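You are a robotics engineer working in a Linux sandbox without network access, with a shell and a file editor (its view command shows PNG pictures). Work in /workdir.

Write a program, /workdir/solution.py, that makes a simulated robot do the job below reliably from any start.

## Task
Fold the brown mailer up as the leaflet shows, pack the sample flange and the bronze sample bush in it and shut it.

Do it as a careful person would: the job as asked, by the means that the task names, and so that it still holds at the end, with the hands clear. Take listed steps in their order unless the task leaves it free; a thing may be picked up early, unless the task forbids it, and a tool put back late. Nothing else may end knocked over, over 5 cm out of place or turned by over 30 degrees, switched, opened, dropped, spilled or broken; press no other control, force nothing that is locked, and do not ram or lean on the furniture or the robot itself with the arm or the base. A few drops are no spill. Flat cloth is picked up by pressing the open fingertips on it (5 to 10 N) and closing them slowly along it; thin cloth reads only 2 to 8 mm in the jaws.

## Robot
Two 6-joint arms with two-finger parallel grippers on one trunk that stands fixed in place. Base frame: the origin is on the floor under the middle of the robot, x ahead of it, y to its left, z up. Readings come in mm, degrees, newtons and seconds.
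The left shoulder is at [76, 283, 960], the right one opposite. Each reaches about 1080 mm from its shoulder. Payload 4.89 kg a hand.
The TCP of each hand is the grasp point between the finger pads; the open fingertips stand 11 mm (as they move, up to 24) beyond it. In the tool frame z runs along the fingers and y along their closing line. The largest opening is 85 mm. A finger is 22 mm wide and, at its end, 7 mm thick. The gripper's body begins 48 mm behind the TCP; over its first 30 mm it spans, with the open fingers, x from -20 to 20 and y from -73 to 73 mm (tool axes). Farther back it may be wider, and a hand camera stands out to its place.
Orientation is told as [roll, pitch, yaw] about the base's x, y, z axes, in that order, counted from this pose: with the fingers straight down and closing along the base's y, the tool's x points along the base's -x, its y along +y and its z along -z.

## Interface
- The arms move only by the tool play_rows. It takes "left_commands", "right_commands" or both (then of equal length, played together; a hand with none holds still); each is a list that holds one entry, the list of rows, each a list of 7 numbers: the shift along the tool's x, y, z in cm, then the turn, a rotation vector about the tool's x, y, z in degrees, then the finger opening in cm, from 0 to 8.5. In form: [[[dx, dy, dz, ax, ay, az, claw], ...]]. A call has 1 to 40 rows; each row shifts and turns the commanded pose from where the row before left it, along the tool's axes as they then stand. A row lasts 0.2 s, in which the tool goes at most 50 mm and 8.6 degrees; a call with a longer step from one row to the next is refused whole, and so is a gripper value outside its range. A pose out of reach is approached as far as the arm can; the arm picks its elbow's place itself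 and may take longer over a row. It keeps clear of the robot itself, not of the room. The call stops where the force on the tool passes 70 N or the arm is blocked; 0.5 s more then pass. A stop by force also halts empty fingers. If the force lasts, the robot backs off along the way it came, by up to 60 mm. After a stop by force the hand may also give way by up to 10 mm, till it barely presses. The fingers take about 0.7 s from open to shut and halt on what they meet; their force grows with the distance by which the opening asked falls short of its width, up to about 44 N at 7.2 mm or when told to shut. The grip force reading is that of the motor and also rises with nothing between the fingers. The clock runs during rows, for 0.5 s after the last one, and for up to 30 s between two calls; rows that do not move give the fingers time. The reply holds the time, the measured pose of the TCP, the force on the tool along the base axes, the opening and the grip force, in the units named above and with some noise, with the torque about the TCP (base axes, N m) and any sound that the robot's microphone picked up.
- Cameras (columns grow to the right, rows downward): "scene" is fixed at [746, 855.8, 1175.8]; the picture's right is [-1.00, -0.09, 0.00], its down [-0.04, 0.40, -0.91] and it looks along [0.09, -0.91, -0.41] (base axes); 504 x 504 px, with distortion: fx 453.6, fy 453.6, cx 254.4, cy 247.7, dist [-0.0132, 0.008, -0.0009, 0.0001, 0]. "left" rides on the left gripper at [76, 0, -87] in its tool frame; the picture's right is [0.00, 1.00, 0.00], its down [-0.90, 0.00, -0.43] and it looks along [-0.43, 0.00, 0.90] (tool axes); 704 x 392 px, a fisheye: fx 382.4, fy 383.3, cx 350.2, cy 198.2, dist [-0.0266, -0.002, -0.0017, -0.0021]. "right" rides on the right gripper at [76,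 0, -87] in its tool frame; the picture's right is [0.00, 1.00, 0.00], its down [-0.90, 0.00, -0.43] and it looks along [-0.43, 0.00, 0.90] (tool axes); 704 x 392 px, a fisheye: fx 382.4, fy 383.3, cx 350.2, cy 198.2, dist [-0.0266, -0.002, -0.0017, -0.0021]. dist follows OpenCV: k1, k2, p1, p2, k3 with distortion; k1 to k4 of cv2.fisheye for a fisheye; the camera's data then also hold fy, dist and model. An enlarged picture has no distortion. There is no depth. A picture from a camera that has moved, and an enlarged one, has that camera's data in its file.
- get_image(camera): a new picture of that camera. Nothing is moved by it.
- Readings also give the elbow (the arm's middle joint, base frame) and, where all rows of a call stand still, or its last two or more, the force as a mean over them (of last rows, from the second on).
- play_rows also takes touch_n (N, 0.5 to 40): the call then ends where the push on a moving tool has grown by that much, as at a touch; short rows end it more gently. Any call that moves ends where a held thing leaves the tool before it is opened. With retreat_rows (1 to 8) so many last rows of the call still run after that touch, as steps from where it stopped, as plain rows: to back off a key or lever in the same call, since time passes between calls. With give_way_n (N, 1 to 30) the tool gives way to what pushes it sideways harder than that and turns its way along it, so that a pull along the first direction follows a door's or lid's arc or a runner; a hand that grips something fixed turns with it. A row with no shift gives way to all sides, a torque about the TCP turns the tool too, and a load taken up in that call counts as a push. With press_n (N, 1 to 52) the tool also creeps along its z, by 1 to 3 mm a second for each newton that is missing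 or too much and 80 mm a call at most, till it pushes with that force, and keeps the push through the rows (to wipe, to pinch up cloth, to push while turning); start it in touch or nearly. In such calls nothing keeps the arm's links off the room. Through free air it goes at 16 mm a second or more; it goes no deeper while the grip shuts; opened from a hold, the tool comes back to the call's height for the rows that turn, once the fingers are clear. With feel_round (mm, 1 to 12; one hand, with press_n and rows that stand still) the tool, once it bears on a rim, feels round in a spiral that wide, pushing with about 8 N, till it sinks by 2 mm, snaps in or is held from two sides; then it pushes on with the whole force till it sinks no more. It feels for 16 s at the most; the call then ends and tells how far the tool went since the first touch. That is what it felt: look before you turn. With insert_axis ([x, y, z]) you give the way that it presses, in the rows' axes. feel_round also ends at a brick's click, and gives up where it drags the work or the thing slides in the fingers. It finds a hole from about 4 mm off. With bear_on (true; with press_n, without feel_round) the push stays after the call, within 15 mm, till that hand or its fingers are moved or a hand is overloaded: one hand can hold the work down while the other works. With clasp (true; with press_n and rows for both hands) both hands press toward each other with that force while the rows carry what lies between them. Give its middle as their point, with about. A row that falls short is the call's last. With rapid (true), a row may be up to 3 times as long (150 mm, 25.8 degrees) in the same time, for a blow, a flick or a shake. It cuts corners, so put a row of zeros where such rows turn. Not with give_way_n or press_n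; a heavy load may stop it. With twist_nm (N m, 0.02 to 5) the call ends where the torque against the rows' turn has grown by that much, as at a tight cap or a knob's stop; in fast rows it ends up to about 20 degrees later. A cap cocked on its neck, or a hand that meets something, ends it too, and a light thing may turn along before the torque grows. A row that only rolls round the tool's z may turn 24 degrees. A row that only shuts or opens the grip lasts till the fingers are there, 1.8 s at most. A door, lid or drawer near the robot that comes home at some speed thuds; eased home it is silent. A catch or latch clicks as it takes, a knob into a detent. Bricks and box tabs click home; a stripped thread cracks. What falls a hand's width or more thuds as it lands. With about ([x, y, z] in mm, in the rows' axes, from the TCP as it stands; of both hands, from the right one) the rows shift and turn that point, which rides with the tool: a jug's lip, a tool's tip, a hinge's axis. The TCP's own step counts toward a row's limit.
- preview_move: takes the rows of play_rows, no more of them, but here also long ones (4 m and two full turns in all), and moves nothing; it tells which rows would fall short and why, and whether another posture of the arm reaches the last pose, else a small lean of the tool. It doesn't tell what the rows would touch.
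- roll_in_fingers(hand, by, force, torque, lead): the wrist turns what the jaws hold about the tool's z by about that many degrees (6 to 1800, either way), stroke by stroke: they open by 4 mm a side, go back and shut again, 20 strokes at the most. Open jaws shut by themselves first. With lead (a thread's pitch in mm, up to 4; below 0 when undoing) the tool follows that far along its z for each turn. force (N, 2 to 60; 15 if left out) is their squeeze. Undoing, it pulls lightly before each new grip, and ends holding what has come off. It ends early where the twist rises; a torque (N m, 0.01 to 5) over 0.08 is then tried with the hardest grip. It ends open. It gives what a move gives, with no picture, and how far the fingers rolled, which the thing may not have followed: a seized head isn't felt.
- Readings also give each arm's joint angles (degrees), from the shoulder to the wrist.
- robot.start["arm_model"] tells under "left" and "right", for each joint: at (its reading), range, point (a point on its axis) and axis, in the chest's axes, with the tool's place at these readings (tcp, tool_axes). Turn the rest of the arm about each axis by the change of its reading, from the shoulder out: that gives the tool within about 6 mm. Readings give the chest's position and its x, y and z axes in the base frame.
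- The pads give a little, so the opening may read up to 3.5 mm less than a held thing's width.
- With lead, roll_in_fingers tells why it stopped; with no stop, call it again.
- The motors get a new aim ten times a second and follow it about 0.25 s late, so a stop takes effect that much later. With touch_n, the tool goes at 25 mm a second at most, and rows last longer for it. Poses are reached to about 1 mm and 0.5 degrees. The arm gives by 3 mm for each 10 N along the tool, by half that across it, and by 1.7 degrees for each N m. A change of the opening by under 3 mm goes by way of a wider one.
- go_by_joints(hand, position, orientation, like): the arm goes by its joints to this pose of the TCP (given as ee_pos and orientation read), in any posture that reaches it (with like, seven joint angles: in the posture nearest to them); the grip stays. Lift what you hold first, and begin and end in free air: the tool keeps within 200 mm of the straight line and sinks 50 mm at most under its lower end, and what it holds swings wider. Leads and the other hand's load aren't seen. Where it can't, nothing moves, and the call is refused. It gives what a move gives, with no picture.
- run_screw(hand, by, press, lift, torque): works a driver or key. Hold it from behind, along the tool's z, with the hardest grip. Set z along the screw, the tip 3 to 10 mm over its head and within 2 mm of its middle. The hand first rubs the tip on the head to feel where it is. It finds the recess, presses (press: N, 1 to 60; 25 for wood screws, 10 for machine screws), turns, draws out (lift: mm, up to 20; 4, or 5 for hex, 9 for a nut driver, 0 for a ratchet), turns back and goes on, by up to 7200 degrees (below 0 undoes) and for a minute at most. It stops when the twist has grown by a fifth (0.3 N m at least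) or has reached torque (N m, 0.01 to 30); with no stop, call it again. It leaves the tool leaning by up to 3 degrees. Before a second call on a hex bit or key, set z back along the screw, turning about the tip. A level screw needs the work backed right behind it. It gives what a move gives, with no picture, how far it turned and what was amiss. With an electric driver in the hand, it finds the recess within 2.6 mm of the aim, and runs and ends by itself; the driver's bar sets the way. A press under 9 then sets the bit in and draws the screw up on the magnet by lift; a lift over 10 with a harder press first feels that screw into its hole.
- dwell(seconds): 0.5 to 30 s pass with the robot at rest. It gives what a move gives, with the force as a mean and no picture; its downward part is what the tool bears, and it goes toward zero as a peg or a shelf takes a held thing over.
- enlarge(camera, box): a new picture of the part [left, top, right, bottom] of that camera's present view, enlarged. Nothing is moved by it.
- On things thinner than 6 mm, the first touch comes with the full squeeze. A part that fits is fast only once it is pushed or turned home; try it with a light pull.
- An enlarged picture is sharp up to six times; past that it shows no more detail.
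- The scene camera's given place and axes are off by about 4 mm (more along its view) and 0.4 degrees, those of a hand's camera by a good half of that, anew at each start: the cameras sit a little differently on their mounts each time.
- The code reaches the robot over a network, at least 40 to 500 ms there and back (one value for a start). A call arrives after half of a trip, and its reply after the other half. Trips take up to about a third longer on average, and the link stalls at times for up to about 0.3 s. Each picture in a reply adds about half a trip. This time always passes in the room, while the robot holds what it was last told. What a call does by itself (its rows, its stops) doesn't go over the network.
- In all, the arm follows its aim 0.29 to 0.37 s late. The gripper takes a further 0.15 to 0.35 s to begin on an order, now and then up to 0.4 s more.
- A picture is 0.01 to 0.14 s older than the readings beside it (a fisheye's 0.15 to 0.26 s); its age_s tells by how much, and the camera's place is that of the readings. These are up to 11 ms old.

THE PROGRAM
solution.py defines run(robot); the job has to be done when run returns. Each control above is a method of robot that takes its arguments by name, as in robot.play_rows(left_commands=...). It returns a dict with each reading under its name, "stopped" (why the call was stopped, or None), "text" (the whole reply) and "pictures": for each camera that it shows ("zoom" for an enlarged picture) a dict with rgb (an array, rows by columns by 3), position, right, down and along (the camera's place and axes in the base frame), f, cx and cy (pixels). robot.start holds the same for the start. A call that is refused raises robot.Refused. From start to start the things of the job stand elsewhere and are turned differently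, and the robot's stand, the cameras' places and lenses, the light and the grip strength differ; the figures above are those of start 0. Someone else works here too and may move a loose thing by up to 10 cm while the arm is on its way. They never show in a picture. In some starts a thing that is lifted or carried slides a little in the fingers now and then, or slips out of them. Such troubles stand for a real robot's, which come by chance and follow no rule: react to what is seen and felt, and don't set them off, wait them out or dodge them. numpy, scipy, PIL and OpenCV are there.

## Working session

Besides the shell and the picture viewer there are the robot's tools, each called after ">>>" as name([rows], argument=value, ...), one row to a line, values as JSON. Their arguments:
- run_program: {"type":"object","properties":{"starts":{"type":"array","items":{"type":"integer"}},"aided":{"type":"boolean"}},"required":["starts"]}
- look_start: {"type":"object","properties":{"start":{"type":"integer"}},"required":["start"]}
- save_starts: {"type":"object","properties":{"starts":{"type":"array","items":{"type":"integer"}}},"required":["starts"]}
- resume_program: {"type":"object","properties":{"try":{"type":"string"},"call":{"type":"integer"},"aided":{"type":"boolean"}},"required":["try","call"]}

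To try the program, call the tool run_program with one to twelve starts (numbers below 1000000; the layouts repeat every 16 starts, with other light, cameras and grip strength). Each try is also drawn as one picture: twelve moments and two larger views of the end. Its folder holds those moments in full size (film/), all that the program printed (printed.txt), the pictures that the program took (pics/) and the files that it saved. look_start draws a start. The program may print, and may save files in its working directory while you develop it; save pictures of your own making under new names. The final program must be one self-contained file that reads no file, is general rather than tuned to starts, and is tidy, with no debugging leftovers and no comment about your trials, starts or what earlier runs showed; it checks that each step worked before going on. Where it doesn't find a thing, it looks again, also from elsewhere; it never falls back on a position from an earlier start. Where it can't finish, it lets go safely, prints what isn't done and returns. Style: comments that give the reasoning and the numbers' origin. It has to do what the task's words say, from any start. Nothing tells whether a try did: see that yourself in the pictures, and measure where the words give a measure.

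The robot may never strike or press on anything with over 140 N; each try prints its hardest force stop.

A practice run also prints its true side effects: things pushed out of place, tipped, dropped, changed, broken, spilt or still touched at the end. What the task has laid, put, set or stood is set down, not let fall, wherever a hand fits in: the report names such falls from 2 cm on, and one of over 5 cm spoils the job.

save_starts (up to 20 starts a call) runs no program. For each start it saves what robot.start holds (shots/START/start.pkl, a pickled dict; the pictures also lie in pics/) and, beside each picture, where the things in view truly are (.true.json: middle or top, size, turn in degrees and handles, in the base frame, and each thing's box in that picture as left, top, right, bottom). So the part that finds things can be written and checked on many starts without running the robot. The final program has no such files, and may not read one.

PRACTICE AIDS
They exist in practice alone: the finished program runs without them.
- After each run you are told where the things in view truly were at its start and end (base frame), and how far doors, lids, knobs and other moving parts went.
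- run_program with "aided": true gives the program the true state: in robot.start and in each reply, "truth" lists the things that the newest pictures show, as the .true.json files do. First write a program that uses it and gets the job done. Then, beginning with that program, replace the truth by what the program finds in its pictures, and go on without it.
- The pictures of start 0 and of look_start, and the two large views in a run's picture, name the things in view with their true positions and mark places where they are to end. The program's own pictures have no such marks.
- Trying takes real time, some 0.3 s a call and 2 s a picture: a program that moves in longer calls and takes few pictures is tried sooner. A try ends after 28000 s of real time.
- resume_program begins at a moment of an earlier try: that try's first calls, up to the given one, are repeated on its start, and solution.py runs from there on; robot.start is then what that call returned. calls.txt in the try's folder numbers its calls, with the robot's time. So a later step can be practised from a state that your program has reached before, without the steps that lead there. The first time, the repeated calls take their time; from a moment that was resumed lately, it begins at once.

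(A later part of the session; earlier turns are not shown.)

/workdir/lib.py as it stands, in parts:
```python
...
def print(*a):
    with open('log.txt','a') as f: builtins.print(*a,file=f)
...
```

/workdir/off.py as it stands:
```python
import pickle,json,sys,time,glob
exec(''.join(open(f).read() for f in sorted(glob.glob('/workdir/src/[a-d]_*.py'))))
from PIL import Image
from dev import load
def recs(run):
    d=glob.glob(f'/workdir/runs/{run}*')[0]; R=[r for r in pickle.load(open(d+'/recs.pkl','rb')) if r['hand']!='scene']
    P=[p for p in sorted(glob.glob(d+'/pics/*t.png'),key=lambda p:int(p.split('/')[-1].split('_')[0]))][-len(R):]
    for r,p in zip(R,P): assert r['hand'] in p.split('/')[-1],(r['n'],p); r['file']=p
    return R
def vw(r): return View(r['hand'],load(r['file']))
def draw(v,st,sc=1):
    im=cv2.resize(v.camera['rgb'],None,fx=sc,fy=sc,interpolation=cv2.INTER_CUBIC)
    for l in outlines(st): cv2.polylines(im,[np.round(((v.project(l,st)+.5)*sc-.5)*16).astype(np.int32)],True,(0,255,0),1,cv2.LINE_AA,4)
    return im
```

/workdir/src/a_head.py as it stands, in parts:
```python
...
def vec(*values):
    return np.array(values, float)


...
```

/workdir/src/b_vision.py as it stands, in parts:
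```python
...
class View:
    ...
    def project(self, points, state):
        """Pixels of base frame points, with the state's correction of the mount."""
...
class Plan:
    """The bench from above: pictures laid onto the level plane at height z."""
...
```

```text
truly, at the end (base frame, mm): brown mailer left wall top middle [700.0, 189.0, 803.0], turned to 87.5 degrees (shut 90.0, open 0.0); brown mailer left outer wall middle [700.0, 193.0, 772.0], turned to 89.5 degrees (shut 90.0, open 0.0); brown mailer left lid wing middle [700.0, 180.0, 779.0], turned to 93.6 degrees (shut 90.0, open 0.0); brown mailer left inner wall middle [699.0, 186.0, 773.0], turned to 91.8 degrees (shut 90.0, open 0.0); brown mailer right wall top middle [697.0, 9.0, 802.0], turned to 92.5 degrees (shut 90.0, open 0.0); brown mailer lid middle [698.0, 99.0, 801.0], turned to 90.2 degrees (shut 90.0, open 0.0); brown mailer right outer wall middle [697.0, 6.0, 772.0], turned to 89.6 degrees (shut 90.0, open 0.0); brown mailer right lid wing middle [698.0, 17.0, 779.0], turned to 89.8 degrees (shut 90.0, open 0.0); brown mailer right inner wall middle [697.0, 13.0, 773.0], turned to 86.8 degrees (shut 90.0, open 0.0); brown mailer tuck flap middle [649.0, 100.0, 773.0], turned to 89.5 degrees (shut 90.0, open 0.0); brown mailer front wall middle [646.0, 100.0, 772.0], turned to 89.1 degrees (shut 90.0, open 0.0); brown mailer back wall middle [749.0, 98.0, 772.0], turned to 91.3 degrees (shut 90.0, open 0.0); leaflet middle [1150.0, -11.0, 873.0], turned -97.0 degrees
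truly, parts that move: brown mailer left front ear turns from 90 (shut) to 0 (open) degrees: -0 at the start, -27.9 to 155.2 on the way, 89.4 at the end; brown mailer left inner wall turns from 90 (shut) to 0 (open) degrees: -0 at the start, -0 to 110.8 on the way, 91.8 at the end; brown mailer left wall top turns from 90 (shut) to 0 (open) degrees: -0 at the start, -0.1 to 94.7 on the way, 87.5 at the end; brown mailer left outer wall turns from 90 (shut) to 0 (open) degrees: -0 at the start, -0 to 90.4 on the way, 89.5 at the end; brown mailer front wall turns from 90 (shut) to 0 (open) degrees: 0 at the start, -4.5 to 147.1 on the way, 89.1 at the end; brown mailer right inner wall turns from 90 (shut) to 0 (open) degrees: -0 at the start, -0 to 100.7 on the way, 86.8 at the end; brown mailer left back ear turns from 90 (shut) to 0 (open) degrees: 0 at the start, -24.4 to 158.9 on the way, 89.5 at the end; brown mailer right wall top turns from 90 (shut) to 0 (open) degrees: -0 at the start, -0.1 to 98.7 on the way, 92.5 at the end
The mailer is folded, packed and shut.

start 26: the program ran to its end; ended at 690 s after 257 calls; force stops 0; side effects: none; picture: runs/031_start26/film.png
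truly, at the start (base frame, mm): brown mailer middle [753.0, 44.0, 741.0], turned -107.0 degrees; sample flange middle [779.0, -359.0, 748.0], turned 89.0 degrees; brown mailer inside top [757.0, 43.0, 743.0], turned -107.0 degrees; bronze sample bush middle [907.0, 228.0, 748.0], turned -156.0 degrees; brown mailer left inner wall middle [808.0, 227.0, 741.0], turned to -0.0 degrees (shut 90.0, open 0.0); brown mailer left front ear middle [708.0, 175.0, 741.0], turned to -0.0 degrees (shut 90.0, open 0.0); brown mailer left wall top middle [798.0, 196.0, 741.0], turned to -0.0 degrees (shut 90.0, open 0.0); brown mailer left outer wall middle [788.0, 163.0, 741.0], turned to -0.0 degrees (shut 90.0, open 0.0); brown mailer left back ear middle [862.0, 129.0, 741.0], turned to 0.0 degrees (shut 90.0, open 0.0); brown mailer front wall middle [675.0, 68.0, 741.0], turned to 0.0 degrees (shut 90.0, open 0.0); brown mailer right inner wall middle [698.0, -138.0, 741.0], turned to -0.0 degrees (shut 90.0, open 0.0); brown mailer right wall top middle [708.0, -107.0, 741.0], turned to -0.0 degrees (shut 90.0, open 0.0); brown mailer back wall middle [832.0, 21.0, 741.0], turned to -0.0 degrees (shut 90.0, open 0.0); brown mailer left lid wing middle [938.0, 98.0, 741.0], turned to 0.0 degrees (shut 90.0, open 0.0); brown mailer right outer wall middle [717.0, -74.0, 741.0], turned to -0.0 degrees (shut 90.0, open 0.0); brown mailer right back ear middle [798.0, -86.0, 741.0], turned to 0.0 degrees (shut 90.0, open 0.0)
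truly, at the end (base frame, mm): brown mailer middle [699.0, 20.0, 741.0], turned -91.0 degrees; brown mailer left wall top middle [701.0, 110.0, 803.0], turned to 90.2 degrees (shut 90.0, open 0.0); brown mailer left outer wall middle [701.0, 114.0, 772.0], turned to 89.5 degrees (shut 90.0, open 0.0); brown mailer left lid wing middle [702.0, 101.0, 779.0], turned to 91.5 degrees (shut 90.0, open 0.0); brown mailer left inner wall middle [701.0, 106.0, 773.0], turned to 89.1 degrees (shut 90.0, open 0.0); brown mailer right wall top middle [697.0, -70.0, 802.0], turned to 92.8 degrees (shut 90.0, open 0.0); brown mailer lid middle [699.0, 20.0, 801.0], turned to 90.3 degrees (shut 90.0, open 0.0); brown mailer right outer wall middle [697.0, -73.0, 772.0], turned to 89.6 degrees (shut 90.0, open 0.0); brown mailer right lid wing middle [698.0, -62.0, 779.0], turned to 90.7 degrees (shut 90.0, open 0.0); brown mailer right inner wall middle [697.0, -66.0, 773.0], turned to 86.6 degrees (shut 90.0, open 0.0); brown mailer tuck flap middle [650.0, 21.0, 773.0], turned to 89.4 degrees (shut 90.0, open 0.0); brown mailer front wall middle [647.0, 21.0, 772.0], turned to 89.1 degrees (shut 90.0, open 0.0); brown mailer back wall middle [750.0, 19.0, 772.0], turned to 91.3 degrees (shut 90.0, open 0.0); leaflet middle [1203.0, -97.0, 873.0], turned -91.0 degrees
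truly, parts that move: brown mailer left inner wall turns from 90 (shut) to 0 (open) degrees: -0 at the start, -0 to 110.7 on the way, 89.1 at the end; brown mailer left front ear turns from 90 (shut) to 0 (open) degrees: -0 at the start, -67.2 to 163 on the way, 89.4 at the end; brown mailer left wall top turns from 90 (shut) to 0 (open) degrees: -0 at the start, -0.2 to 96.9 on the way, 90.2 at the end; brown mailer left outer wall turns from 90 (shut) to 0 (open) degrees: -0 at the start, -0 to 90.4 on the way, 89.5 at the end; brown mailer left back ear turns from 90 (shut) to 0 (open) degrees: 0 at the start, -26.9 to 159.6 on the way, 89.5 at the end; brown mailer front wall turns from 90 (shut) to 0 (open) degrees: 0 at the start, -4.4 to 157.8 on the way, 89.1 at the end; brown mailer right inner wall turns from 90 (shut) to 0 (open) degrees: -0 at the start, -0 to 111.4 on the way, 86.6 at the end; brown mailer right wall top turns from 90 (shut) to 0 (open) degrees: -0 at the start, -0.1 to 98.8 on the way, 92.8 at the end
The mailer is folded, packed and shut.

start 28: the program ran to its end; ended at 65 s after 40 calls; force stops 0; side effects: none; picture: runs/031_start28/film.png
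truly, at the start (base frame, mm): brown mailer middle [765.0, 79.0, 741.0], turned -63.0 degrees; sample flange middle [876.0, -173.0, 748.0], turned 160.0 degrees; brown mailer inside top [768.0, 81.0, 743.0], turned -63.0 degrees; bronze sample bush middle [837.0, 289.0, 748.0], turned 83.0 degrees; brown mailer left inner wall middle [678.0, 249.0, 741.0], turned to -0.0 degrees (shut 90.0, open 0.0); brown mailer left wall top middle [693.0, 220.0, 741.0], turned to -0.0 degrees (shut 90.0, open 0.0); brown mailer left outer wall middle [708.0, 190.0, 741.0], turned to -0.0 degrees (shut 90.0, open 0.0); brown mailer left front ear middle [642.0, 143.0, 741.0], turned to -0.0 degrees (shut 90.0, open 0.0); brown mailer left back ear middle [785.0, 216.0, 741.0], turned to 0.0 degrees (shut 90.0, open 0.0); brown mailer left lid wing middle [862.0, 246.0, 741.0], turned to 0.0 degrees (shut 90.0, open 0.0); brown mailer front wall middle [692.0, 42.0, 741.0], turned to 0.0 degrees (shut 90.0, open 0.0); brown mailer back wall middle [838.0, 116.0, 741.0], turned to -0.0 degrees (shut 90.0, open 0.0); brown mailer right front ear middle [744.0, -58.0, 741.0], turned to -0.0 degrees (shut 90.0, open 0.0); brown mailer lid middle [909.0, 153.0, 741.0], turned to -0.0 degrees (shut 90.0, open 0.0); brown mailer tuck flap middle [978.0, 187.0, 741.0], turned to -0.0 degrees (shut 90.0, open 0.0); brown mailer right outer wall middle [821.0, -32.0, 741.0], turned to -0.0 degrees (shut 90.0, open 0.0)
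truly, at the end (base frame, mm): brown mailer middle [765.0, 79.0, 741.0], turned -63.0 degrees; sample flange middle [800.0, -177.0, 748.0], turned 162.0 degrees; brown mailer inside top [768.0, 81.0, 743.0], turned -63.0 degrees; bronze sample bush middle [837.0, 289.0, 748.0], turned 83.0 degrees; leaflet middle [1160.0, -107.0, 873.0], turned -95.0 degrees; brown mailer right inner wall middle [851.0, -91.0, 741.0], turned to -0.0 degrees (shut 90.0, open 0.0); brown mailer right wall top middle [836.0, -62.0, 741.0], turned to -0.0 degrees (shut 90.0, open 0.0); brown mailer right back ear middle [887.0, 15.0, 741.0], turned to 0.0 degrees (shut 90.0, open 0.0); brown mailer right lid wing middle [957.0, 59.0, 741.0], turned to 0.0 degrees (shut 90.0, open 0.0); brown mailer right outer wall middle [821.0, -32.0, 741.0], turned to -0.0 degrees (shut 90.0, open 0.0); brown mailer right front ear middle [744.0, -58.0, 741.0], turned to -0.0 degrees (shut 90.0, open 0.0); brown mailer back wall middle [838.0, 116.0, 741.0], turned to -0.0 degrees (shut 90.0, open 0.0); brown mailer lid middle [909.0, 153.0, 741.0], turned to -0.0 degrees (shut 90.0, open 0.0); brown mailer tuck flap middle [978.0, 187.0, 741.0], turned to -0.0 degrees (shut 90.0, open 0.0); brown mailer front wall middle [692.0, 42.0, 741.0], turned to 0.0 degrees (shut 90.0, open 0.0); brown mailer left front ear middle [642.0, 143.0, 741.0], turned to -0.0 degrees (shut 90.0, open 0.0)
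truly, parts that move: brown mailer left inner wall turns from 90 (shut) to 0 (open) degrees: -0 at the start, -0 to -0 on the way, -0 at the end; brown mailer left wall top turns from 90 (shut) to 0 (open) degrees: -0 at the start, -0 to -0 on the way, -0 at the end; brown mailer left outer wall turns from 90 (shut) to 0 (open) degrees: -0 at the start, -0 to -0 on the way, -0 at the end; brown mailer left front ear turns from 90 (shut) to 0 (open) degrees: -0 at the start, -0 to -0 on the way, -0 at the end; brown mailer left back ear turns from 90 (shut) to 0 (open) degrees: 0 at the start, 0 to 0 on the way, 0 at the end; brown mailer left lid wing turns from 90 (shut) to 0 (open) degrees: 0 at the start, 0 to 0 on the way, 0 at the end; brown mailer front wall turns from 90 (shut) to 0 (open) degrees: 0 at the start, 0 to 0 on the way, 0 at the end; brown mailer back wall turns from 90 (shut) to 0 (open) degrees: -0 at the start, -0 to -0 on the way, -0 at the end
Stopped: the flange could not be gripped. Not done: raising the front and back wall, locking the sides, packing the parts, shutting the lid.

start 30: the program ran to its end; ended at 649 s after 274 calls; force stops 0; side effects: none; picture: runs/031_start30/film.png
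truly, at the start (base frame, mm): brown mailer middle [721.0, -29.0, 741.0], turned -92.0 degrees; sample flange middle [894.0, -216.0, 748.0], turned -111.0 degrees; brown mailer inside top [725.0, -29.0, 743.0], turned -92.0 degrees; bronze sample bush middle [902.0, 212.0, 748.0], turned 129.0 degrees; brown mailer right inner wall middle [713.0, -219.0, 741.0], turned to -0.0 degrees (shut 90.0, open 0.0); brown mailer right front ear middle [636.0, -138.0, 741.0], turned to -0.0 degrees (shut 90.0, open 0.0); brown mailer right wall top middle [715.0, -186.0, 741.0], turned to -0.0 degrees (shut 90.0, open 0.0); brown mailer right outer wall middle [716.0, -153.0, 741.0], turned to -0.0 degrees (shut 90.0, open 0.0); brown mailer left inner wall middle [728.0, 162.0, 741.0], turned to -0.0 degrees (shut 90.0, open 0.0); brown mailer right back ear middle [797.0, -144.0, 741.0], turned to 0.0 degrees (shut 90.0, open 0.0); brown mailer left wall top middle [726.0, 129.0, 741.0], turned to -0.0 degrees (shut 90.0, open 0.0); brown mailer front wall middle [639.0, -26.0, 741.0], turned to 0.0 degrees (shut 90.0, open 0.0); brown mailer left front ear middle [644.0, 87.0, 741.0], turned to -0.0 degrees (shut 90.0, open 0.0); brown mailer left outer wall middle [725.0, 95.0, 741.0], turned to -0.0 degrees (shut 90.0, open 0.0); brown mailer back wall middle [803.0, -32.0, 741.0], turned to -0.0 degrees (shut 90.0, open 0.0); brown mailer right lid wing middle [879.0, -139.0, 741.0], turned to 0.0 degrees (shut 90.0, open 0.0)
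truly, at the end (base frame, mm): brown mailer middle [702.0, 19.0, 741.0], turned -91.0 degrees; brown mailer left wall top middle [703.0, 109.0, 803.0], turned to 89.9 degrees (shut 90.0, open 0.0); brown mailer left outer wall middle [703.0, 112.0, 772.0], turned to 89.5 degrees (shut 90.0, open 0.0); brown mailer left lid wing middle [704.0, 100.0, 779.0], turned to 92.8 degrees (shut 90.0, open 0.0); brown mailer left inner wall middle [703.0, 105.0, 773.0], turned to 89.5 degrees (shut 90.0, open 0.0); brown mailer right wall top middle [701.0, -71.0, 802.0], turned to 91.7 degrees (shut 90.0, open 0.0); brown mailer lid middle [702.0, 19.0, 801.0], turned to 90.0 degrees (shut 90.0, open 0.0); brown mailer right outer wall middle [701.0, -75.0, 772.0], turned to 89.6 degrees (shut 90.0, open 0.0); brown mailer right lid wing middle [702.0, -63.0, 779.0], turned to 91.0 degrees (shut 90.0, open 0.0); brown mailer right inner wall middle [701.0, -67.0, 773.0], turned to 87.6 degrees (shut 90.0, open 0.0); brown mailer tuck flap middle [653.0, 20.0, 773.0], turned to 89.6 degrees (shut 90.0, open 0.0); brown mailer front wall middle [650.0, 20.0, 772.0], turned to 89.1 degrees (shut 90.0, open 0.0); brown mailer back wall middle [753.0, 18.0, 772.0], turned to 91.2 degrees (shut 90.0, open 0.0); leaflet middle [1197.0, -67.0, 873.0], turned -90.0 degrees
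truly, parts that move: brown mailer right inner wall turns from 90 (shut) to 0 (open) degrees: -0 at the start, -0 to 109.7 on the way, 87.6 at the end; brown mailer right front ear turns from 90 (shut) to 0 (open) degrees: -0 at the start, -58.7 to 159.3 on the way, 89.4 at the end; brown mailer right wall top turns from 90 (shut) to 0 (open) degrees: -0 at the start, -0.2 to 99 on the way, 91.7 at the end; brown mailer right outer wall turns from 90 (shut) to 0 (open) degrees: -0 at the start, -0.1 to 90.4 on the way, 89.6 at the end; brown mailer left inner wall turns from 90 (shut) to 0 (open) degrees: -0 at the start, -0 to 109.5 on the way, 89.5 at the end; brown mailer right back ear turns from 90 (shut) to 0 (open) degrees: 0 at the start, -27.9 to 156.9 on the way, 89.5 at the end; brown mailer left wall top turns from 90 (shut) to 0 (open) degrees: -0 at the start, -0.2 to 98.2 on the way, 89.9 at the end; brown mailer front wall turns from 90 (shut) to 0 (open) degrees: 0 at the start, -5.8 to 155.3 on the way, 89.1 at the end
The mailer is folded, packed and shut.

start 31: the program ran to its end; ended at 701 s after 299 calls; force stops 0; side effects: none; picture: runs/031_start31/film.png
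truly, at the start (base frame, mm): brown mailer middle [827.0, 110.0, 741.0], turned 125.0 degrees; sample flange middle [941.0, -266.0, 748.0], turned 159.0 degrees; brown mailer inside top [824.0, 108.0, 743.0], turned 125.0 degrees; bronze sample bush middle [886.0, 361.0, 748.0], turned -151.0 degrees; brown mailer right inner wall middle [717.0, 266.0, 741.0], turned to -0.0 degrees (shut 90.0, open 0.0); brown mailer right wall top middle [736.0, 239.0, 741.0], turned to -0.0 degrees (shut 90.0, open 0.0); brown mailer right outer wall middle [755.0, 212.0, 741.0], turned to -0.0 degrees (shut 90.0, open 0.0); brown mailer right front ear middle [828.0, 249.0, 741.0], turned to -0.0 degrees (shut 90.0, open 0.0); brown mailer right back ear middle [696.0, 156.0, 741.0], turned to 0.0 degrees (shut 90.0, open 0.0); brown mailer tuck flap middle [632.0, -28.0, 741.0], turned to -0.0 degrees (shut 90.0, open 0.0); brown mailer left lid wing middle [755.0, -69.0, 741.0], turned to 0.0 degrees (shut 90.0, open 0.0); brown mailer right lid wing middle [634.0, 102.0, 741.0], turned to 0.0 degrees (shut 90.0, open 0.0); brown mailer lid middle [694.0, 17.0, 741.0], turned to -0.0 degrees (shut 90.0, open 0.0); brown mailer front wall middle [894.0, 158.0, 741.0], turned to 0.0 degrees (shut 90.0, open 0.0); brown mailer back wall middle [760.0, 63.0, 741.0], turned to -0.0 degrees (shut 90.0, open 0.0); brown mailer left back ear middle [826.0, -28.0, 741.0], turned to 0.0 degrees (shut 90.0, open 0.0)
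truly, at the end (base frame, mm): brown mailer middle [699.0, 20.0, 741.0], turned -91.0 degrees; brown mailer left wall top middle [701.0, 111.0, 803.0], turned to 88.8 degrees (shut 90.0, open 0.0); brown mailer left outer wall middle [701.0, 114.0, 772.0], turned to 89.5 degrees (shut 90.0, open 0.0); brown mailer left lid wing middle [701.0, 102.0, 779.0], turned to 91.6 degrees (shut 90.0, open 0.0); brown mailer left inner wall middle [701.0, 107.0, 773.0], turned to 90.5 degrees (shut 90.0, open 0.0); brown mailer right wall top middle [697.0, -70.0, 802.0], turned to 92.2 degrees (shut 90.0, open 0.0); brown mailer lid middle [699.0, 20.0, 802.0], turned to 89.6 degrees (shut 90.0, open 0.0); brown mailer right outer wall middle [697.0, -73.0, 772.0], turned to 89.6 degrees (shut 90.0, open 0.0); brown mailer right lid wing middle [698.0, -61.0, 779.0], turned to 90.5 degrees (shut 90.0, open 0.0); brown mailer right inner wall middle [697.0, -66.0, 773.0], turned to 87.1 degrees (shut 90.0, open 0.0); brown mailer tuck flap middle [650.0, 22.0, 774.0], turned to 90.0 degrees (shut 90.0, open 0.0); brown mailer front wall middle [647.0, 22.0, 772.0], turned to 89.1 degrees (shut 90.0, open 0.0); brown mailer back wall middle [750.0, 19.0, 772.0], turned to 91.3 degrees (shut 90.0, open 0.0); leaflet middle [1158.0, -85.0, 873.0], turned -102.0 degrees
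truly, parts that move: brown mailer right inner wall turns from 90 (shut) to 0 (open) degrees: -0 at the start, -0 to 110.6 on the way, 87.1 at the end; brown mailer right wall top turns from 90 (shut) to 0 (open) degrees: -0 at the start, -0.1 to 99.2 on the way, 92.2 at the end; brown mailer right outer wall turns from 90 (shut) to 0 (open) degrees: -0 at the start, -0.1 to 90.4 on the way, 89.6 at the end; brown mailer right front ear turns from 90 (shut) to 0 (open) degrees: -0 at the start, -56.4 to 159.1 on the way, 89.4 at the end; brown mailer right back ear turns from 90 (shut) to 0 (open) degrees: 0 at the start, -26 to 155.7 on the way, 89.5 at the end; brown mailer tuck flap turns from 90 (shut) to 0 (open) degrees: -0 at the start, -0 to 115 on the way, 90 at the end; brown mailer left lid wing turns from 90 (shut) to 0 (open) degrees: 0 at the start, 0 to 159.1 on the way, 91.6 at the end; brown mailer right lid wing turns from 90 (shut) to 0 (open) degrees: 0 at the start, 0 to 156.9 on the way, 90.5 at the end
The mailer is folded, packed and shut.
```

```bash
cd /workdir; ./S 031
```

```text
== 031_start16 The mailer is folded, packed and shut. 
  fits 25 min n 116 maxerr [2.2, 1.8, 0.8] minc 0.045 big {'drag': 16}
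   F85 F86 lfe87 lbe94 F87 rfe95 rbe95 lw92 rw93 | tip 2.9 63.3 63.3 clicks 2 thud 0 | discs .98 .66 .97 .82 .67 .72
   tk=84 lid=37 / tk=109 lid=65 / lid=90 tk=89
== 031_start18 The mailer is folded, packed and shut. 
  fits 27 min n 118 maxerr [2.0, 2.2, 0.7] minc 0.049 big {}
   F86 F86 lfe93 lbe89 F87 rfe93 rbe88 lw95 rw94 | tip 3.1 63.1 63.2 clicks 2 thud 0 | discs .98 .66 .96 .81 .69 .76 .66 .73
   tk=84 lid=35 / tk=112 lid=63 / lid=89 tk=90
== 031_start19 The mailer is folded, packed and shut. 
  fits 22 min n 116 maxerr [2.8, 2.0, 0.7] minc 0.045 big {}
   F91 F91 lfe93 lbe92 F89 rfe93 rbe93 lw93 rw93 | tip 2.7 63.6 63.4 clicks 2 thud 0 | discs .98 .80 .66 .72
   tk=40 / tk=90 lid=35 / tk=114 lid=63 / lid=90 tk=89
== 031_start20 The mailer is folded, packed and shut. 
  fits 23 min n 124 maxerr [1.7, 1.7, 0.7] minc 0.041 big {'raise_front_wall': 28}
   F88 F88 lfe92 lbe94 F88 rfe96 rbe90 lw91 rw92 | tip 2.7 63.5 63.2 clicks 2 thud 0 | discs .99 .97 .87 .67 .72
   tk=40 / tk=88 lid=34 / tk=117 lid=62 / lid=90 tk=89
== 031_start22 The mailer is folded, packed and shut. 
  fits 24 min n 110 maxerr [3.9, 1.7, 0.6] minc 0.050 big {'drag': 18}
   F85 F86 lfe94 lbe95 F90 rfe91 rbe96 lw93 rw93 | tip 3.0 63.3 63.4 clicks 2 thud 0 | discs .96 .68 .97 .99 .98 .83 .66 .73
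   tk=90 lid=33 / tk=116 lid=63 / lid=88 tk=91
== 031_start23 The mailer is folded, packed and shut. 
  fits 26 min n 116 maxerr [2.0, 3.3, 0.8] minc 0.051 big {}
   F86 F86 lfe91 lbe94 F90 rfe93 rbe96 lw94 rw91 | tip 2.8 63.7 63.1 clicks 2 thud 0 | discs .97 .65 .96 .94 .96 .87 .67 .72
   tk=90 lid=34 / tk=119 lid=61 / lid=90 tk=89
== 031_start26 The mailer is folded, packed and shut. 
  fits 23 min n 106 maxerr [2.6, 1.3, 0.8] minc 0.043 big {}
   F91 F91 lfe94 lbe94 F90 rfe94 rbe96 lw92 rw94 | tip 2.9 63.4 63.4 clicks 2 thud 0 | discs .69 .98 .80 .69 .74
   tk=41 / tk=87 lid=35 / tk=114 lid=64 / lid=89 tk=91
== 031_start28 Stopped: the flange could not be gripped. Not done: raising the front and back wall, locki 
  fits 1 min n 405 maxerr [2.0, 0.5, 0.1] minc  big {}
    | tip clicks 0 thud 0 | discs .97 .41 .41 .43 .42 .44 .41 .42
   
== 031_start30 The mailer is folded, packed and shut. 
  fits 23 min n 117 maxerr [1.8, 3.2, 0.7] minc 0.048 big {'drag': 13}
   F89 F89 lfe91 lbe93 F89 rfe93 rbe91 lw94 rw94 | tip 2.9 63.4 63.4 clicks 2 thud 0 | discs .98 .95 .95 .67 .96 .67 .68 .75
   tk=43 / tk=82 lid=36 / tk=106 lid=64 / lid=87 tk=92
== 031_start31 The mailer is folded, packed and shut. 
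  fits 30 min n 107 maxerr [2.4, 2.3, 0.7] minc 0.052 big {'drag': 14}
   F89 F89 lfe91 lbe95 F89 rfe93 rbe91 lw91 rw92 | tip 2.7 63.9 63.6 clicks 2 thud 0 | discs .98 .96 .79 .68 .70
   tk=40 / tk=87 lid=34 / tk=115 lid=63 / lid=89 tk=90
```

```bash
cd /workdir; sed 's/  */ /g' runs/031_start28/log.txt | cut -c1-150 | head -14; cat > t.py <<'E'
from off import *
R=[r for r in recs('031_start28') if r['tag']=='pick'][:3]
ims=[]
for r in R:
    v=vw(r); m=np.dstack([v.card*255,v.steel*255,v.bench*255]).astype(np.uint8); ims.append(np.vstack([v.camera['rgb'],m]))
Image.fromarray(cv2.resize(np.hstack(ims),None,fx=.66,fy=.66,interpolation=cv2.INTER_AREA)).save('v/a.png')
E
python3 t.py
```

```text
1 survey:560 t2 x=765 y=79 turn=27 flange=876,-173,748,0 bush=837,289,748,0 
 3 fit n=405 763.0,79.5,27.1 ERR -2.0,0.5,0.1
 disc steel 0.97 879,-172 3.4,1.5
6 pick:675 t10 flange=800,-177,748,0 
 disc steel 0.41 1026,-130 226.0,46.9
13 pick:668 t23 R F0.3,-1.6,-0.1 
 disc steel 0.41 1023,-142 223.5,35.1
16 pick:677 t27 R e0,1,17 row 4 (right hand): the force on the tool changed b
 disc steel 0.43 1039,-145 238.6,31.8
 disc steel 0.42 1040,-145 239.5,31.9
22 pick:675 t35 R F-2.7,0.3,2.2 
23 pick:677 t37 R e1,0,10 row 4 (right hand): the force on the tool changed b
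 disc steel 0.44 1056,-152 256.4,24.9
 disc steel 0.41 1059,-152 259.4,25.3
```

View /workdir/v/a.png

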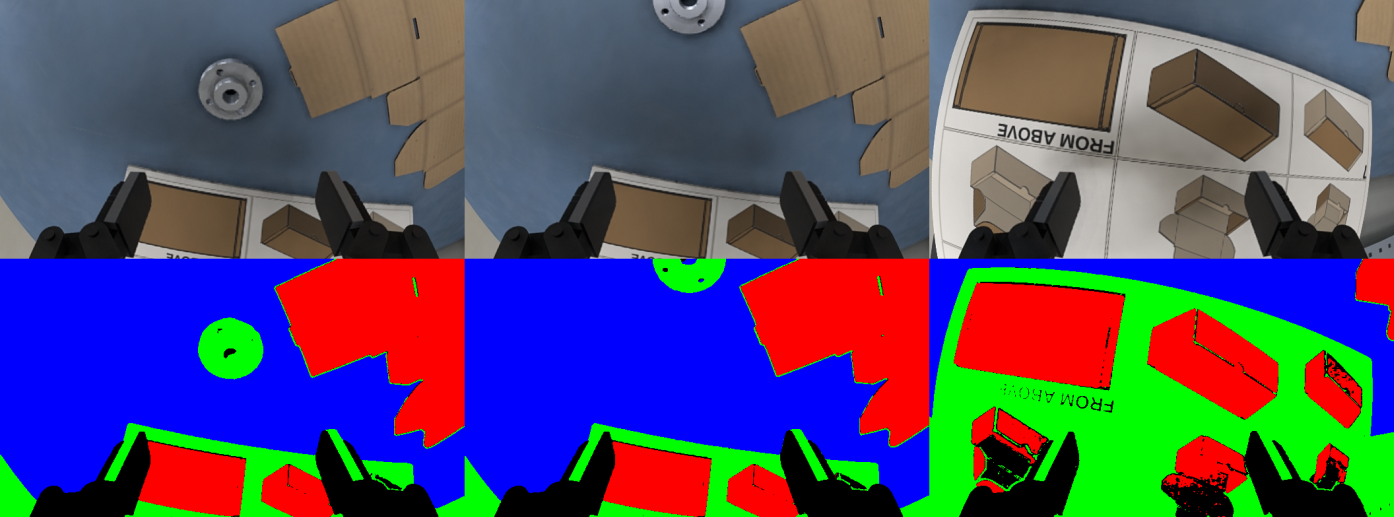

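```bash
cd /workdir; for s in 30 16 23 20; do sed 's/  */ /g' runs/031_start$s/log.txt | grep -B2 -A7 -m1 fold_tuck | sed -E 's/(flange|bush)=[-0-9,]+ //g; s/:[0-9]+ t[0-9]+//' | cut -c1-110; echo; done
cat > t.py <<'E'
from off import *
import collections
from multiprocessing import Pool
def job(run):
    out=[]
    for r in recs(run):
        if r['tag'] not in('pick','pack','survey','search') or 'flange' not in r['truth'] or 'bush' not in r['truth']: continue
        v=vw(r)
        for nm,metal,radius,z in(('flange','steel',27,4),('bush','bronze',19,8.5)):
            p=Plan([v],r['state'],740+z)
            half=int((radius+14)/2); d=np.hypot(*(np.indices((2*half+1,)*2)-half))*2
            disc=(d<radius).astype(np.float32); ring=(np.abs(d-radius-11)<3).astype(np.float32)
            layer=getattr(p,metal)*(p.xy[...,0]>610); g=cv2.filter2D(np.clip(p.bench+p.card-p.bronze,0,1),-1,ring/ring.sum()); a=cv2.filter2D(layer,-1,disc/disc.sum())
            near=np.linalg.norm(p.xy-r['truth'][nm][:2],axis=2)<50
            out.append((run,r['n'],r['tag'],nm,[((a*g**k)[near].max(),(a*g**k)[~near].max()) for k in(2,4)]))
    return out
O=sum(Pool(2).map(job,[d.split('/')[-1] for d in glob.glob('runs/031*')]+['029_start5','029_start1']),[])
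for nm in('flange','bush'):
  for k in(0,1):
    print(nm,k,'false',[f'{x:.2f}' for x in sorted(o[4][k][1] for o in O if o[3]==nm)[-4:]],*[(t,np.round(np.percentile([o[4][k][0] for o in O if o[3]==nm and o[2]==t and o[4][0][0]>.55],[0,10,50]),2)) for t in('survey','pick','pack')])
E
python3 t.py
```

```text
244 release_side turn=0 lr=90 
 247 fit n=247 696.7,19.3,0.7 B=86 lid=1 ERR -0.3,1.3,0.7,0.5,-0.3
249 fold_tuck L o2.9 tk=6 B=87 lid=4 
250 fold_tuck L F-2.4,0.4,0.7 x=700 tk=78 
251 fold_tuck tk=40 lid=1 
252 lower_lid tk=43 
253 lower_lid L F-2.4,-1.5,3.8 x=702 tk=82 B=91 lid=36 
254 lower_lid L e-4,0,3 F-3.7,-1.3,2.4 tk=106 lid=64 
255 lower_lid L F0.3,0.3,3.3 lid=87 tk=92 F=84 
258 lid_is_down L e-4,0,2 

246 release_side lr=90 
 249 fit n=243 693.2,23.8,-0.9 B=90 lid=1 ERR -0.8,1.8,0.1,0.5,-0.1
252 fold_tuck L F-1.2,0.2,1.2 y=20 tk=76 lid=4 
253 fold_tuck tk=38 lid=2 
255 lower_lid L e-4,0,1 F-2.1,-1.8,3.2 x=697 tk=84 B=91 lid=37 
256 lower_lid L e-4,-1,1 F-2.5,0.0,2.5 tk=109 lid=65 
257 lower_lid L e-4,0,1 F1.6,-0.7,3.2 x=695 lid=90 tk=89 F=84 
 262 fit n=190 693.8,21.7,-1.8 F=85 ERR -1.2,1.7,-0.8,0.7
264 press_home L F-8.4,-1.3,2.8 x=699 F=89 
265 press_home x=696 

265 release_side x=695 lr=88 
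 268 fit n=208 695.5,99.7,0.4 B=88 lid=2 ERR 0.5,-0.3,0.4,-0.1,0.3
271 fold_tuck L F-2.1,0.4,3.3 x=697 y=99 tk=75 lid=4 
272 fold_tuck tk=38 lid=1 
274 lower_lid L F-1.3,0.7,3.2 tk=90 B=91 lid=34 
275 lower_lid L F-0.8,0.2,2.2 tk=119 lid=61 
276 lower_lid L F1.7,0.1,3.7 lid=90 tk=89 F=84 
279 lid_is_down L F-0.1,1.7,0.1 
 281 fit n=178 697.6,98.7,-0.5 F=86 ERR -0.4,-0.3,-0.5,1.7
283 press_home L F-6.7,0.9,1.9 x=701 turn=-1 F=89 

229 release_side lr=89 
 232 fit n=265 693.9,21.7,-0.8 B=89 lid=2 ERR -1.1,1.7,0.2,0.1,0.4
234 fold_tuck tk=4 
235 fold_tuck L F-0.7,0.2,1.5 y=18 tk=74 lid=4 
236 fold_tuck tk=38 lid=2 
237 lower_lid tk=40 
238 lower_lid L F-1.6,-0.6,3.2 tk=88 B=91 lid=34 
239 lower_lid L F-1.5,0.5,3.1 tk=117 lid=62 
240 lower_lid L F0.7,-1.7,3.7 lid=90 tk=89 F=84 
 245 fit n=216 694.3,18.5,-1.7 F=85 ERR -1.7,1.5,-0.7,0.7

flange 0 false ['0.47', '0.50', '0.51', '0.63'] ('survey', array([0.66, 0.99, 0.99])) ('pick', array([0.94, 0.95, 0.96])) ('pack', array([0.62, 0.7 , 0.81]))
flange 1 false ['0.30', '0.31', '0.31', '0.47'] ('survey', array([0.46, 0.99, 0.99])) ('pick', array([0.92, 0.94, 0.96])) ('pack', array([0.45, 0.57, 0.75]))
bush 0 false ['0.54', '0.56', '0.57', '0.67'] ('survey', array([0.55, 0.57, 0.63])) ('pick', array([0.65, 0.66, 0.68])) ('pack', array([0.57, 0.59, 0.74]))
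bush 1 false ['0.36', '0.38', '0.43', '0.58'] ('survey', array([0.33, 0.4 , 0.56])) ('pick', array([0.59, 0.62, 0.66])) ('pack', array([0.37, 0.39, 0.74]))
```

```bash
cd /workdir; python3 - <<'E'
s=open('t.py').read()
s=s.replace("for k in(2,4)]))","for k in(2,4)],[crop(v,r,p,a*g**4*m,z) for m in(near,~near)]))")
s=s.replace("def job(run):","""def crop(v,r,p,sc,z):
    c=p.xy.reshape(-1,2)[sc.argmax()]; q=v.project(vec(*c,740+z),r['state']); w=int(np.clip(45000/np.linalg.norm(vec(*c,740)-v.camera['position']),60,200))
    m=np.dstack([v.card*128+v.bronze*127,v.steel*255,v.bench*255]).astype(np.uint8)
    im=np.vstack([cv2.resize(cv2.getRectSubPix(x,(w,w),(float(q[0]),float(q[1]))),(140,140)) for x in(v.camera['rgb'],m)])
    cv2.putText(im,f"{r['file'].split('start')[1][:2]} {r['tag'][:4]} {sc.max():.2f}",(2,14),0,.45,(255,255,0),1); return im
def job(run):""")
s=s[:s.index("for nm in('flange','bush'):\n  for k")]+'''rows=[]
for nm in('flange','bush'):
    A=[o for o in O if o[3]==nm]
    rows.append(np.hstack([o[5][1] for o in sorted(A,key=lambda o:-o[4][1][1])[:6]]+[o[5][0] for o in sorted([o for o in A if o[4][0][0]>.55],key=lambda o:o[4][1][0])[:4]]))
Image.fromarray(np.vstack(rows)).save('v/a.png')
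'''
open('t_disc.py','w').write(s)
E
python3 t_disc.py
```

```text
(no output)
```

View /workdir/v/a.png

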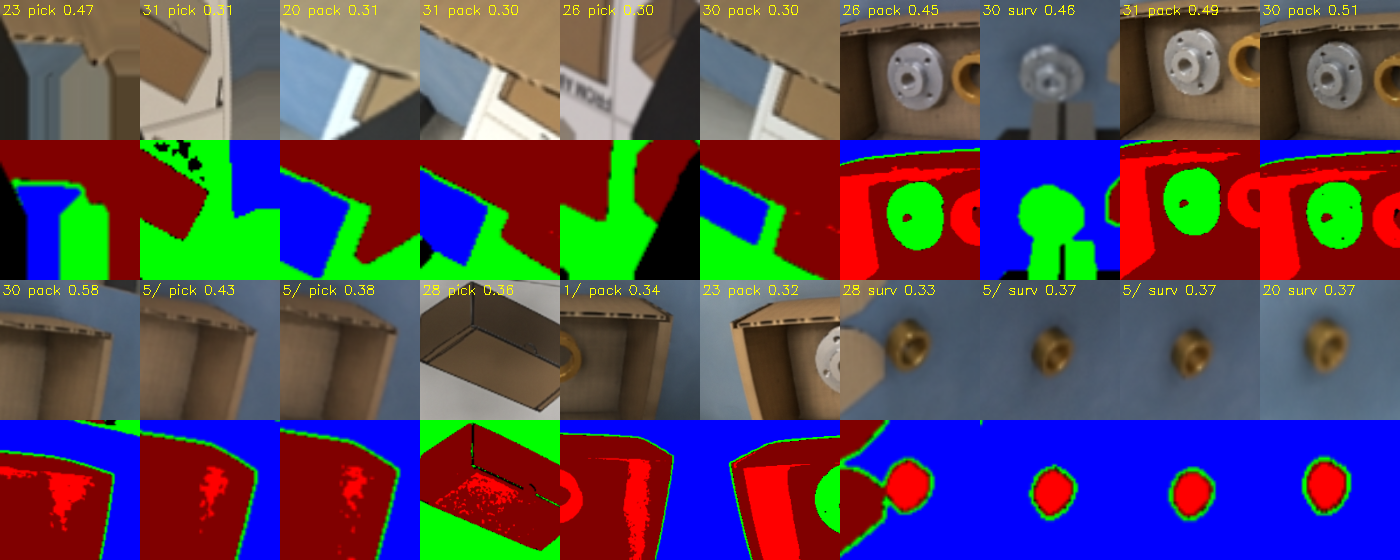

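```bash
cd /workdir; cat > t.py <<'E'
from off import *
from multiprocessing import Pool
TH=(0.19,0.21,0.23,0.25)
def job(run):
    out=[]
    for r in recs(run):
        if r['tag'] not in('pick','pack','survey','search') or 'flange' not in r['truth'] or 'bush' not in r['truth']: continue
        v=vw(r); w=-v.blueness/(3*v.light+10)
        for nm,metal,radius,z,th in[('flange','steel',27,4,.2)]+[('bush','bronze',19,8.5,t) for t in TH]:
            v.bronze=(w>th)&v.card
            p=Plan([v],r['state'],740+z)
            half=int((radius+14)/2); d=np.hypot(*(np.indices((2*half+1,)*2)-half))*2
            disc=(d<radius).astype(np.float32); ring=(np.abs(d-radius-11)<3).astype(np.float32)
            layer=getattr(p,metal); g=cv2.filter2D(np.clip(p.bench+p.card+p.steel-layer,0,1),-1,ring/ring.sum()); a=cv2.filter2D(layer*(p.xy[...,0]>610),-1,disc/disc.sum())
            near=np.linalg.norm(p.xy-r['truth'][nm][:2],axis=2)<50
            out.append((run,r['n'],r['tag'],(nm,th),[((a*g**k)[near].max(),(a*g**k)[~near].max()) for k in(2,4)]))
    return out
O=sum(Pool(2).map(job,[d.split('/')[-1] for d in glob.glob('runs/031*')]+['029_start5','029_start1']),[])
for nm in sorted({o[3] for o in O}):
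    print(nm,'false',[f'{x:.2f}' for x in sorted(o[4][1][1] for o in O if o[3]==nm)[-4:]],*[(t,len(x:=[o[4][1][0] for o in O if o[3]==nm and o[2]==t and o[4][0][0]>.3]),np.round(np.percentile(x,[0,10,50]),2)) for t in('survey','pick','pack')])
E
python3 t.py | sed 's/array//g'
```

```text
('bush', 0.19) false ['0.37', '0.38', '0.44', '0.67'] ('survey', 122, ([0.49, 0.68, 0.76])) ('pick', 42, ([0.42, 0.43, 0.68])) ('pack', 32, ([0.25, 0.48, 0.73]))
('bush', 0.21) false ['0.35', '0.35', '0.35', '0.39'] ('survey', 122, ([0.41, 0.61, 0.71])) ('pick', 42, ([0.43, 0.44, 0.65])) ('pack', 32, ([0.24, 0.52, 0.71]))
('bush', 0.23) false ['0.36', '0.36', '0.37', '0.40'] ('survey', 121, ([0.31, 0.49, 0.62])) ('pick', 42, ([0.42, 0.44, 0.59])) ('pack', 32, ([0.25, 0.53, 0.69]))
('bush', 0.25) false ['0.48', '0.48', '0.49', '0.56'] ('survey', 108, ([0.3 , 0.32, 0.49])) ('pick', 42, ([0.39, 0.42, 0.48])) ('pack', 31, ([0.24, 0.46, 0.65]))
('flange', 0.2) false ['0.30', '0.31', '0.31', '0.47'] ('survey', 122, ([0.19, 0.98, 0.99])) ('pick', 52, ([0.35, 0.42, 0.97])) ('pack', 39, ([0.8 , 0.87, 0.97]))
```

```bash
cd /workdir; python3 - <<'E'
s=open('t.py').read()
s=s.replace("TH=(0.19,0.21,0.23,0.25)","TH=(0.11,0.125,0.14,0.155)")
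s=s.replace("w=-v.blueness/(3*v.light+10)","rgb=cv2.GaussianBlur(v.camera['rgb'].astype(np.float32),(0,0),.7); k=np.median((rgb[...,1]/(rgb[...,2]+1))[v.bench]); w=(rgb[...,1]*.81/k-rgb[...,2])/(3*v.light+40); r['n']<4 and print(round(k,2),end=' ',flush=True)")
s=s.replace("[('flange','steel',27,4,.2)]+","")
s+='''
for nm in sorted({o[3] for o in O}): print([(o[0][-2:],o[1],o[2]) for o in sorted([o for o in O if o[3]==nm],key=lambda o:-o[4][1][1])[:3]])
'''
open('t.py','w').write(s)
E
python3 t.py | sed 's/array//g'
```

```text
0.84 0.91 0.83 0.9 0.84 0.84 0.88 0.89 0.86 0.88 0.91 0.92 0.82 0.86 0.8 0.82 0.86 0.84 0.84 0.82 0.81 0.82 0.84 0.82 ('bush', 0.11) false ['0.20', '0.21', '0.23', '0.25'] ('survey', 122, ([0.45, 0.61, 0.71])) ('pick', 42, ([0.41, 0.43, 0.64])) ('pack', 32, ([0.26, 0.52, 0.7 ]))
('bush', 0.125) false ['0.01', '0.01', '0.02', '0.02'] ('survey', 121, ([0.31, 0.47, 0.58])) ('pick', 42, ([0.43, 0.45, 0.57])) ('pack', 32, ([0.26, 0.54, 0.68]))
('bush', 0.14) false ['0.00', '0.00', '0.00', '0.00'] ('survey', 66, ([0.3 , 0.32, 0.43])) ('pick', 35, ([0.31, 0.35, 0.45])) ('pack', 28, ([0.24, 0.42, 0.55]))
('bush', 0.155) false ['0.00', '0.00', '0.00', '0.00'] ('survey', 3, ([0.3 , 0.3 , 0.31])) ('pick', 4, ([0.3 , 0.3 , 0.31])) ('pack', 11, ([0.3 , 0.31, 0.43]))
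[('30', 217, 'pack'), ('30', 220, 'pack'), ('26', 203, 'pack')]
[('30', 217, 'pack'), ('30', 220, 'pack'), ('31', 242, 'pack')]
[('t5', 256, 'pick'), ('t5', 236, 'pick'), ('t5', 231, 'pick')]
[('20', 205, 'pack'), ('30', 217, 'pack'), ('t5', 59, 'survey')]
```

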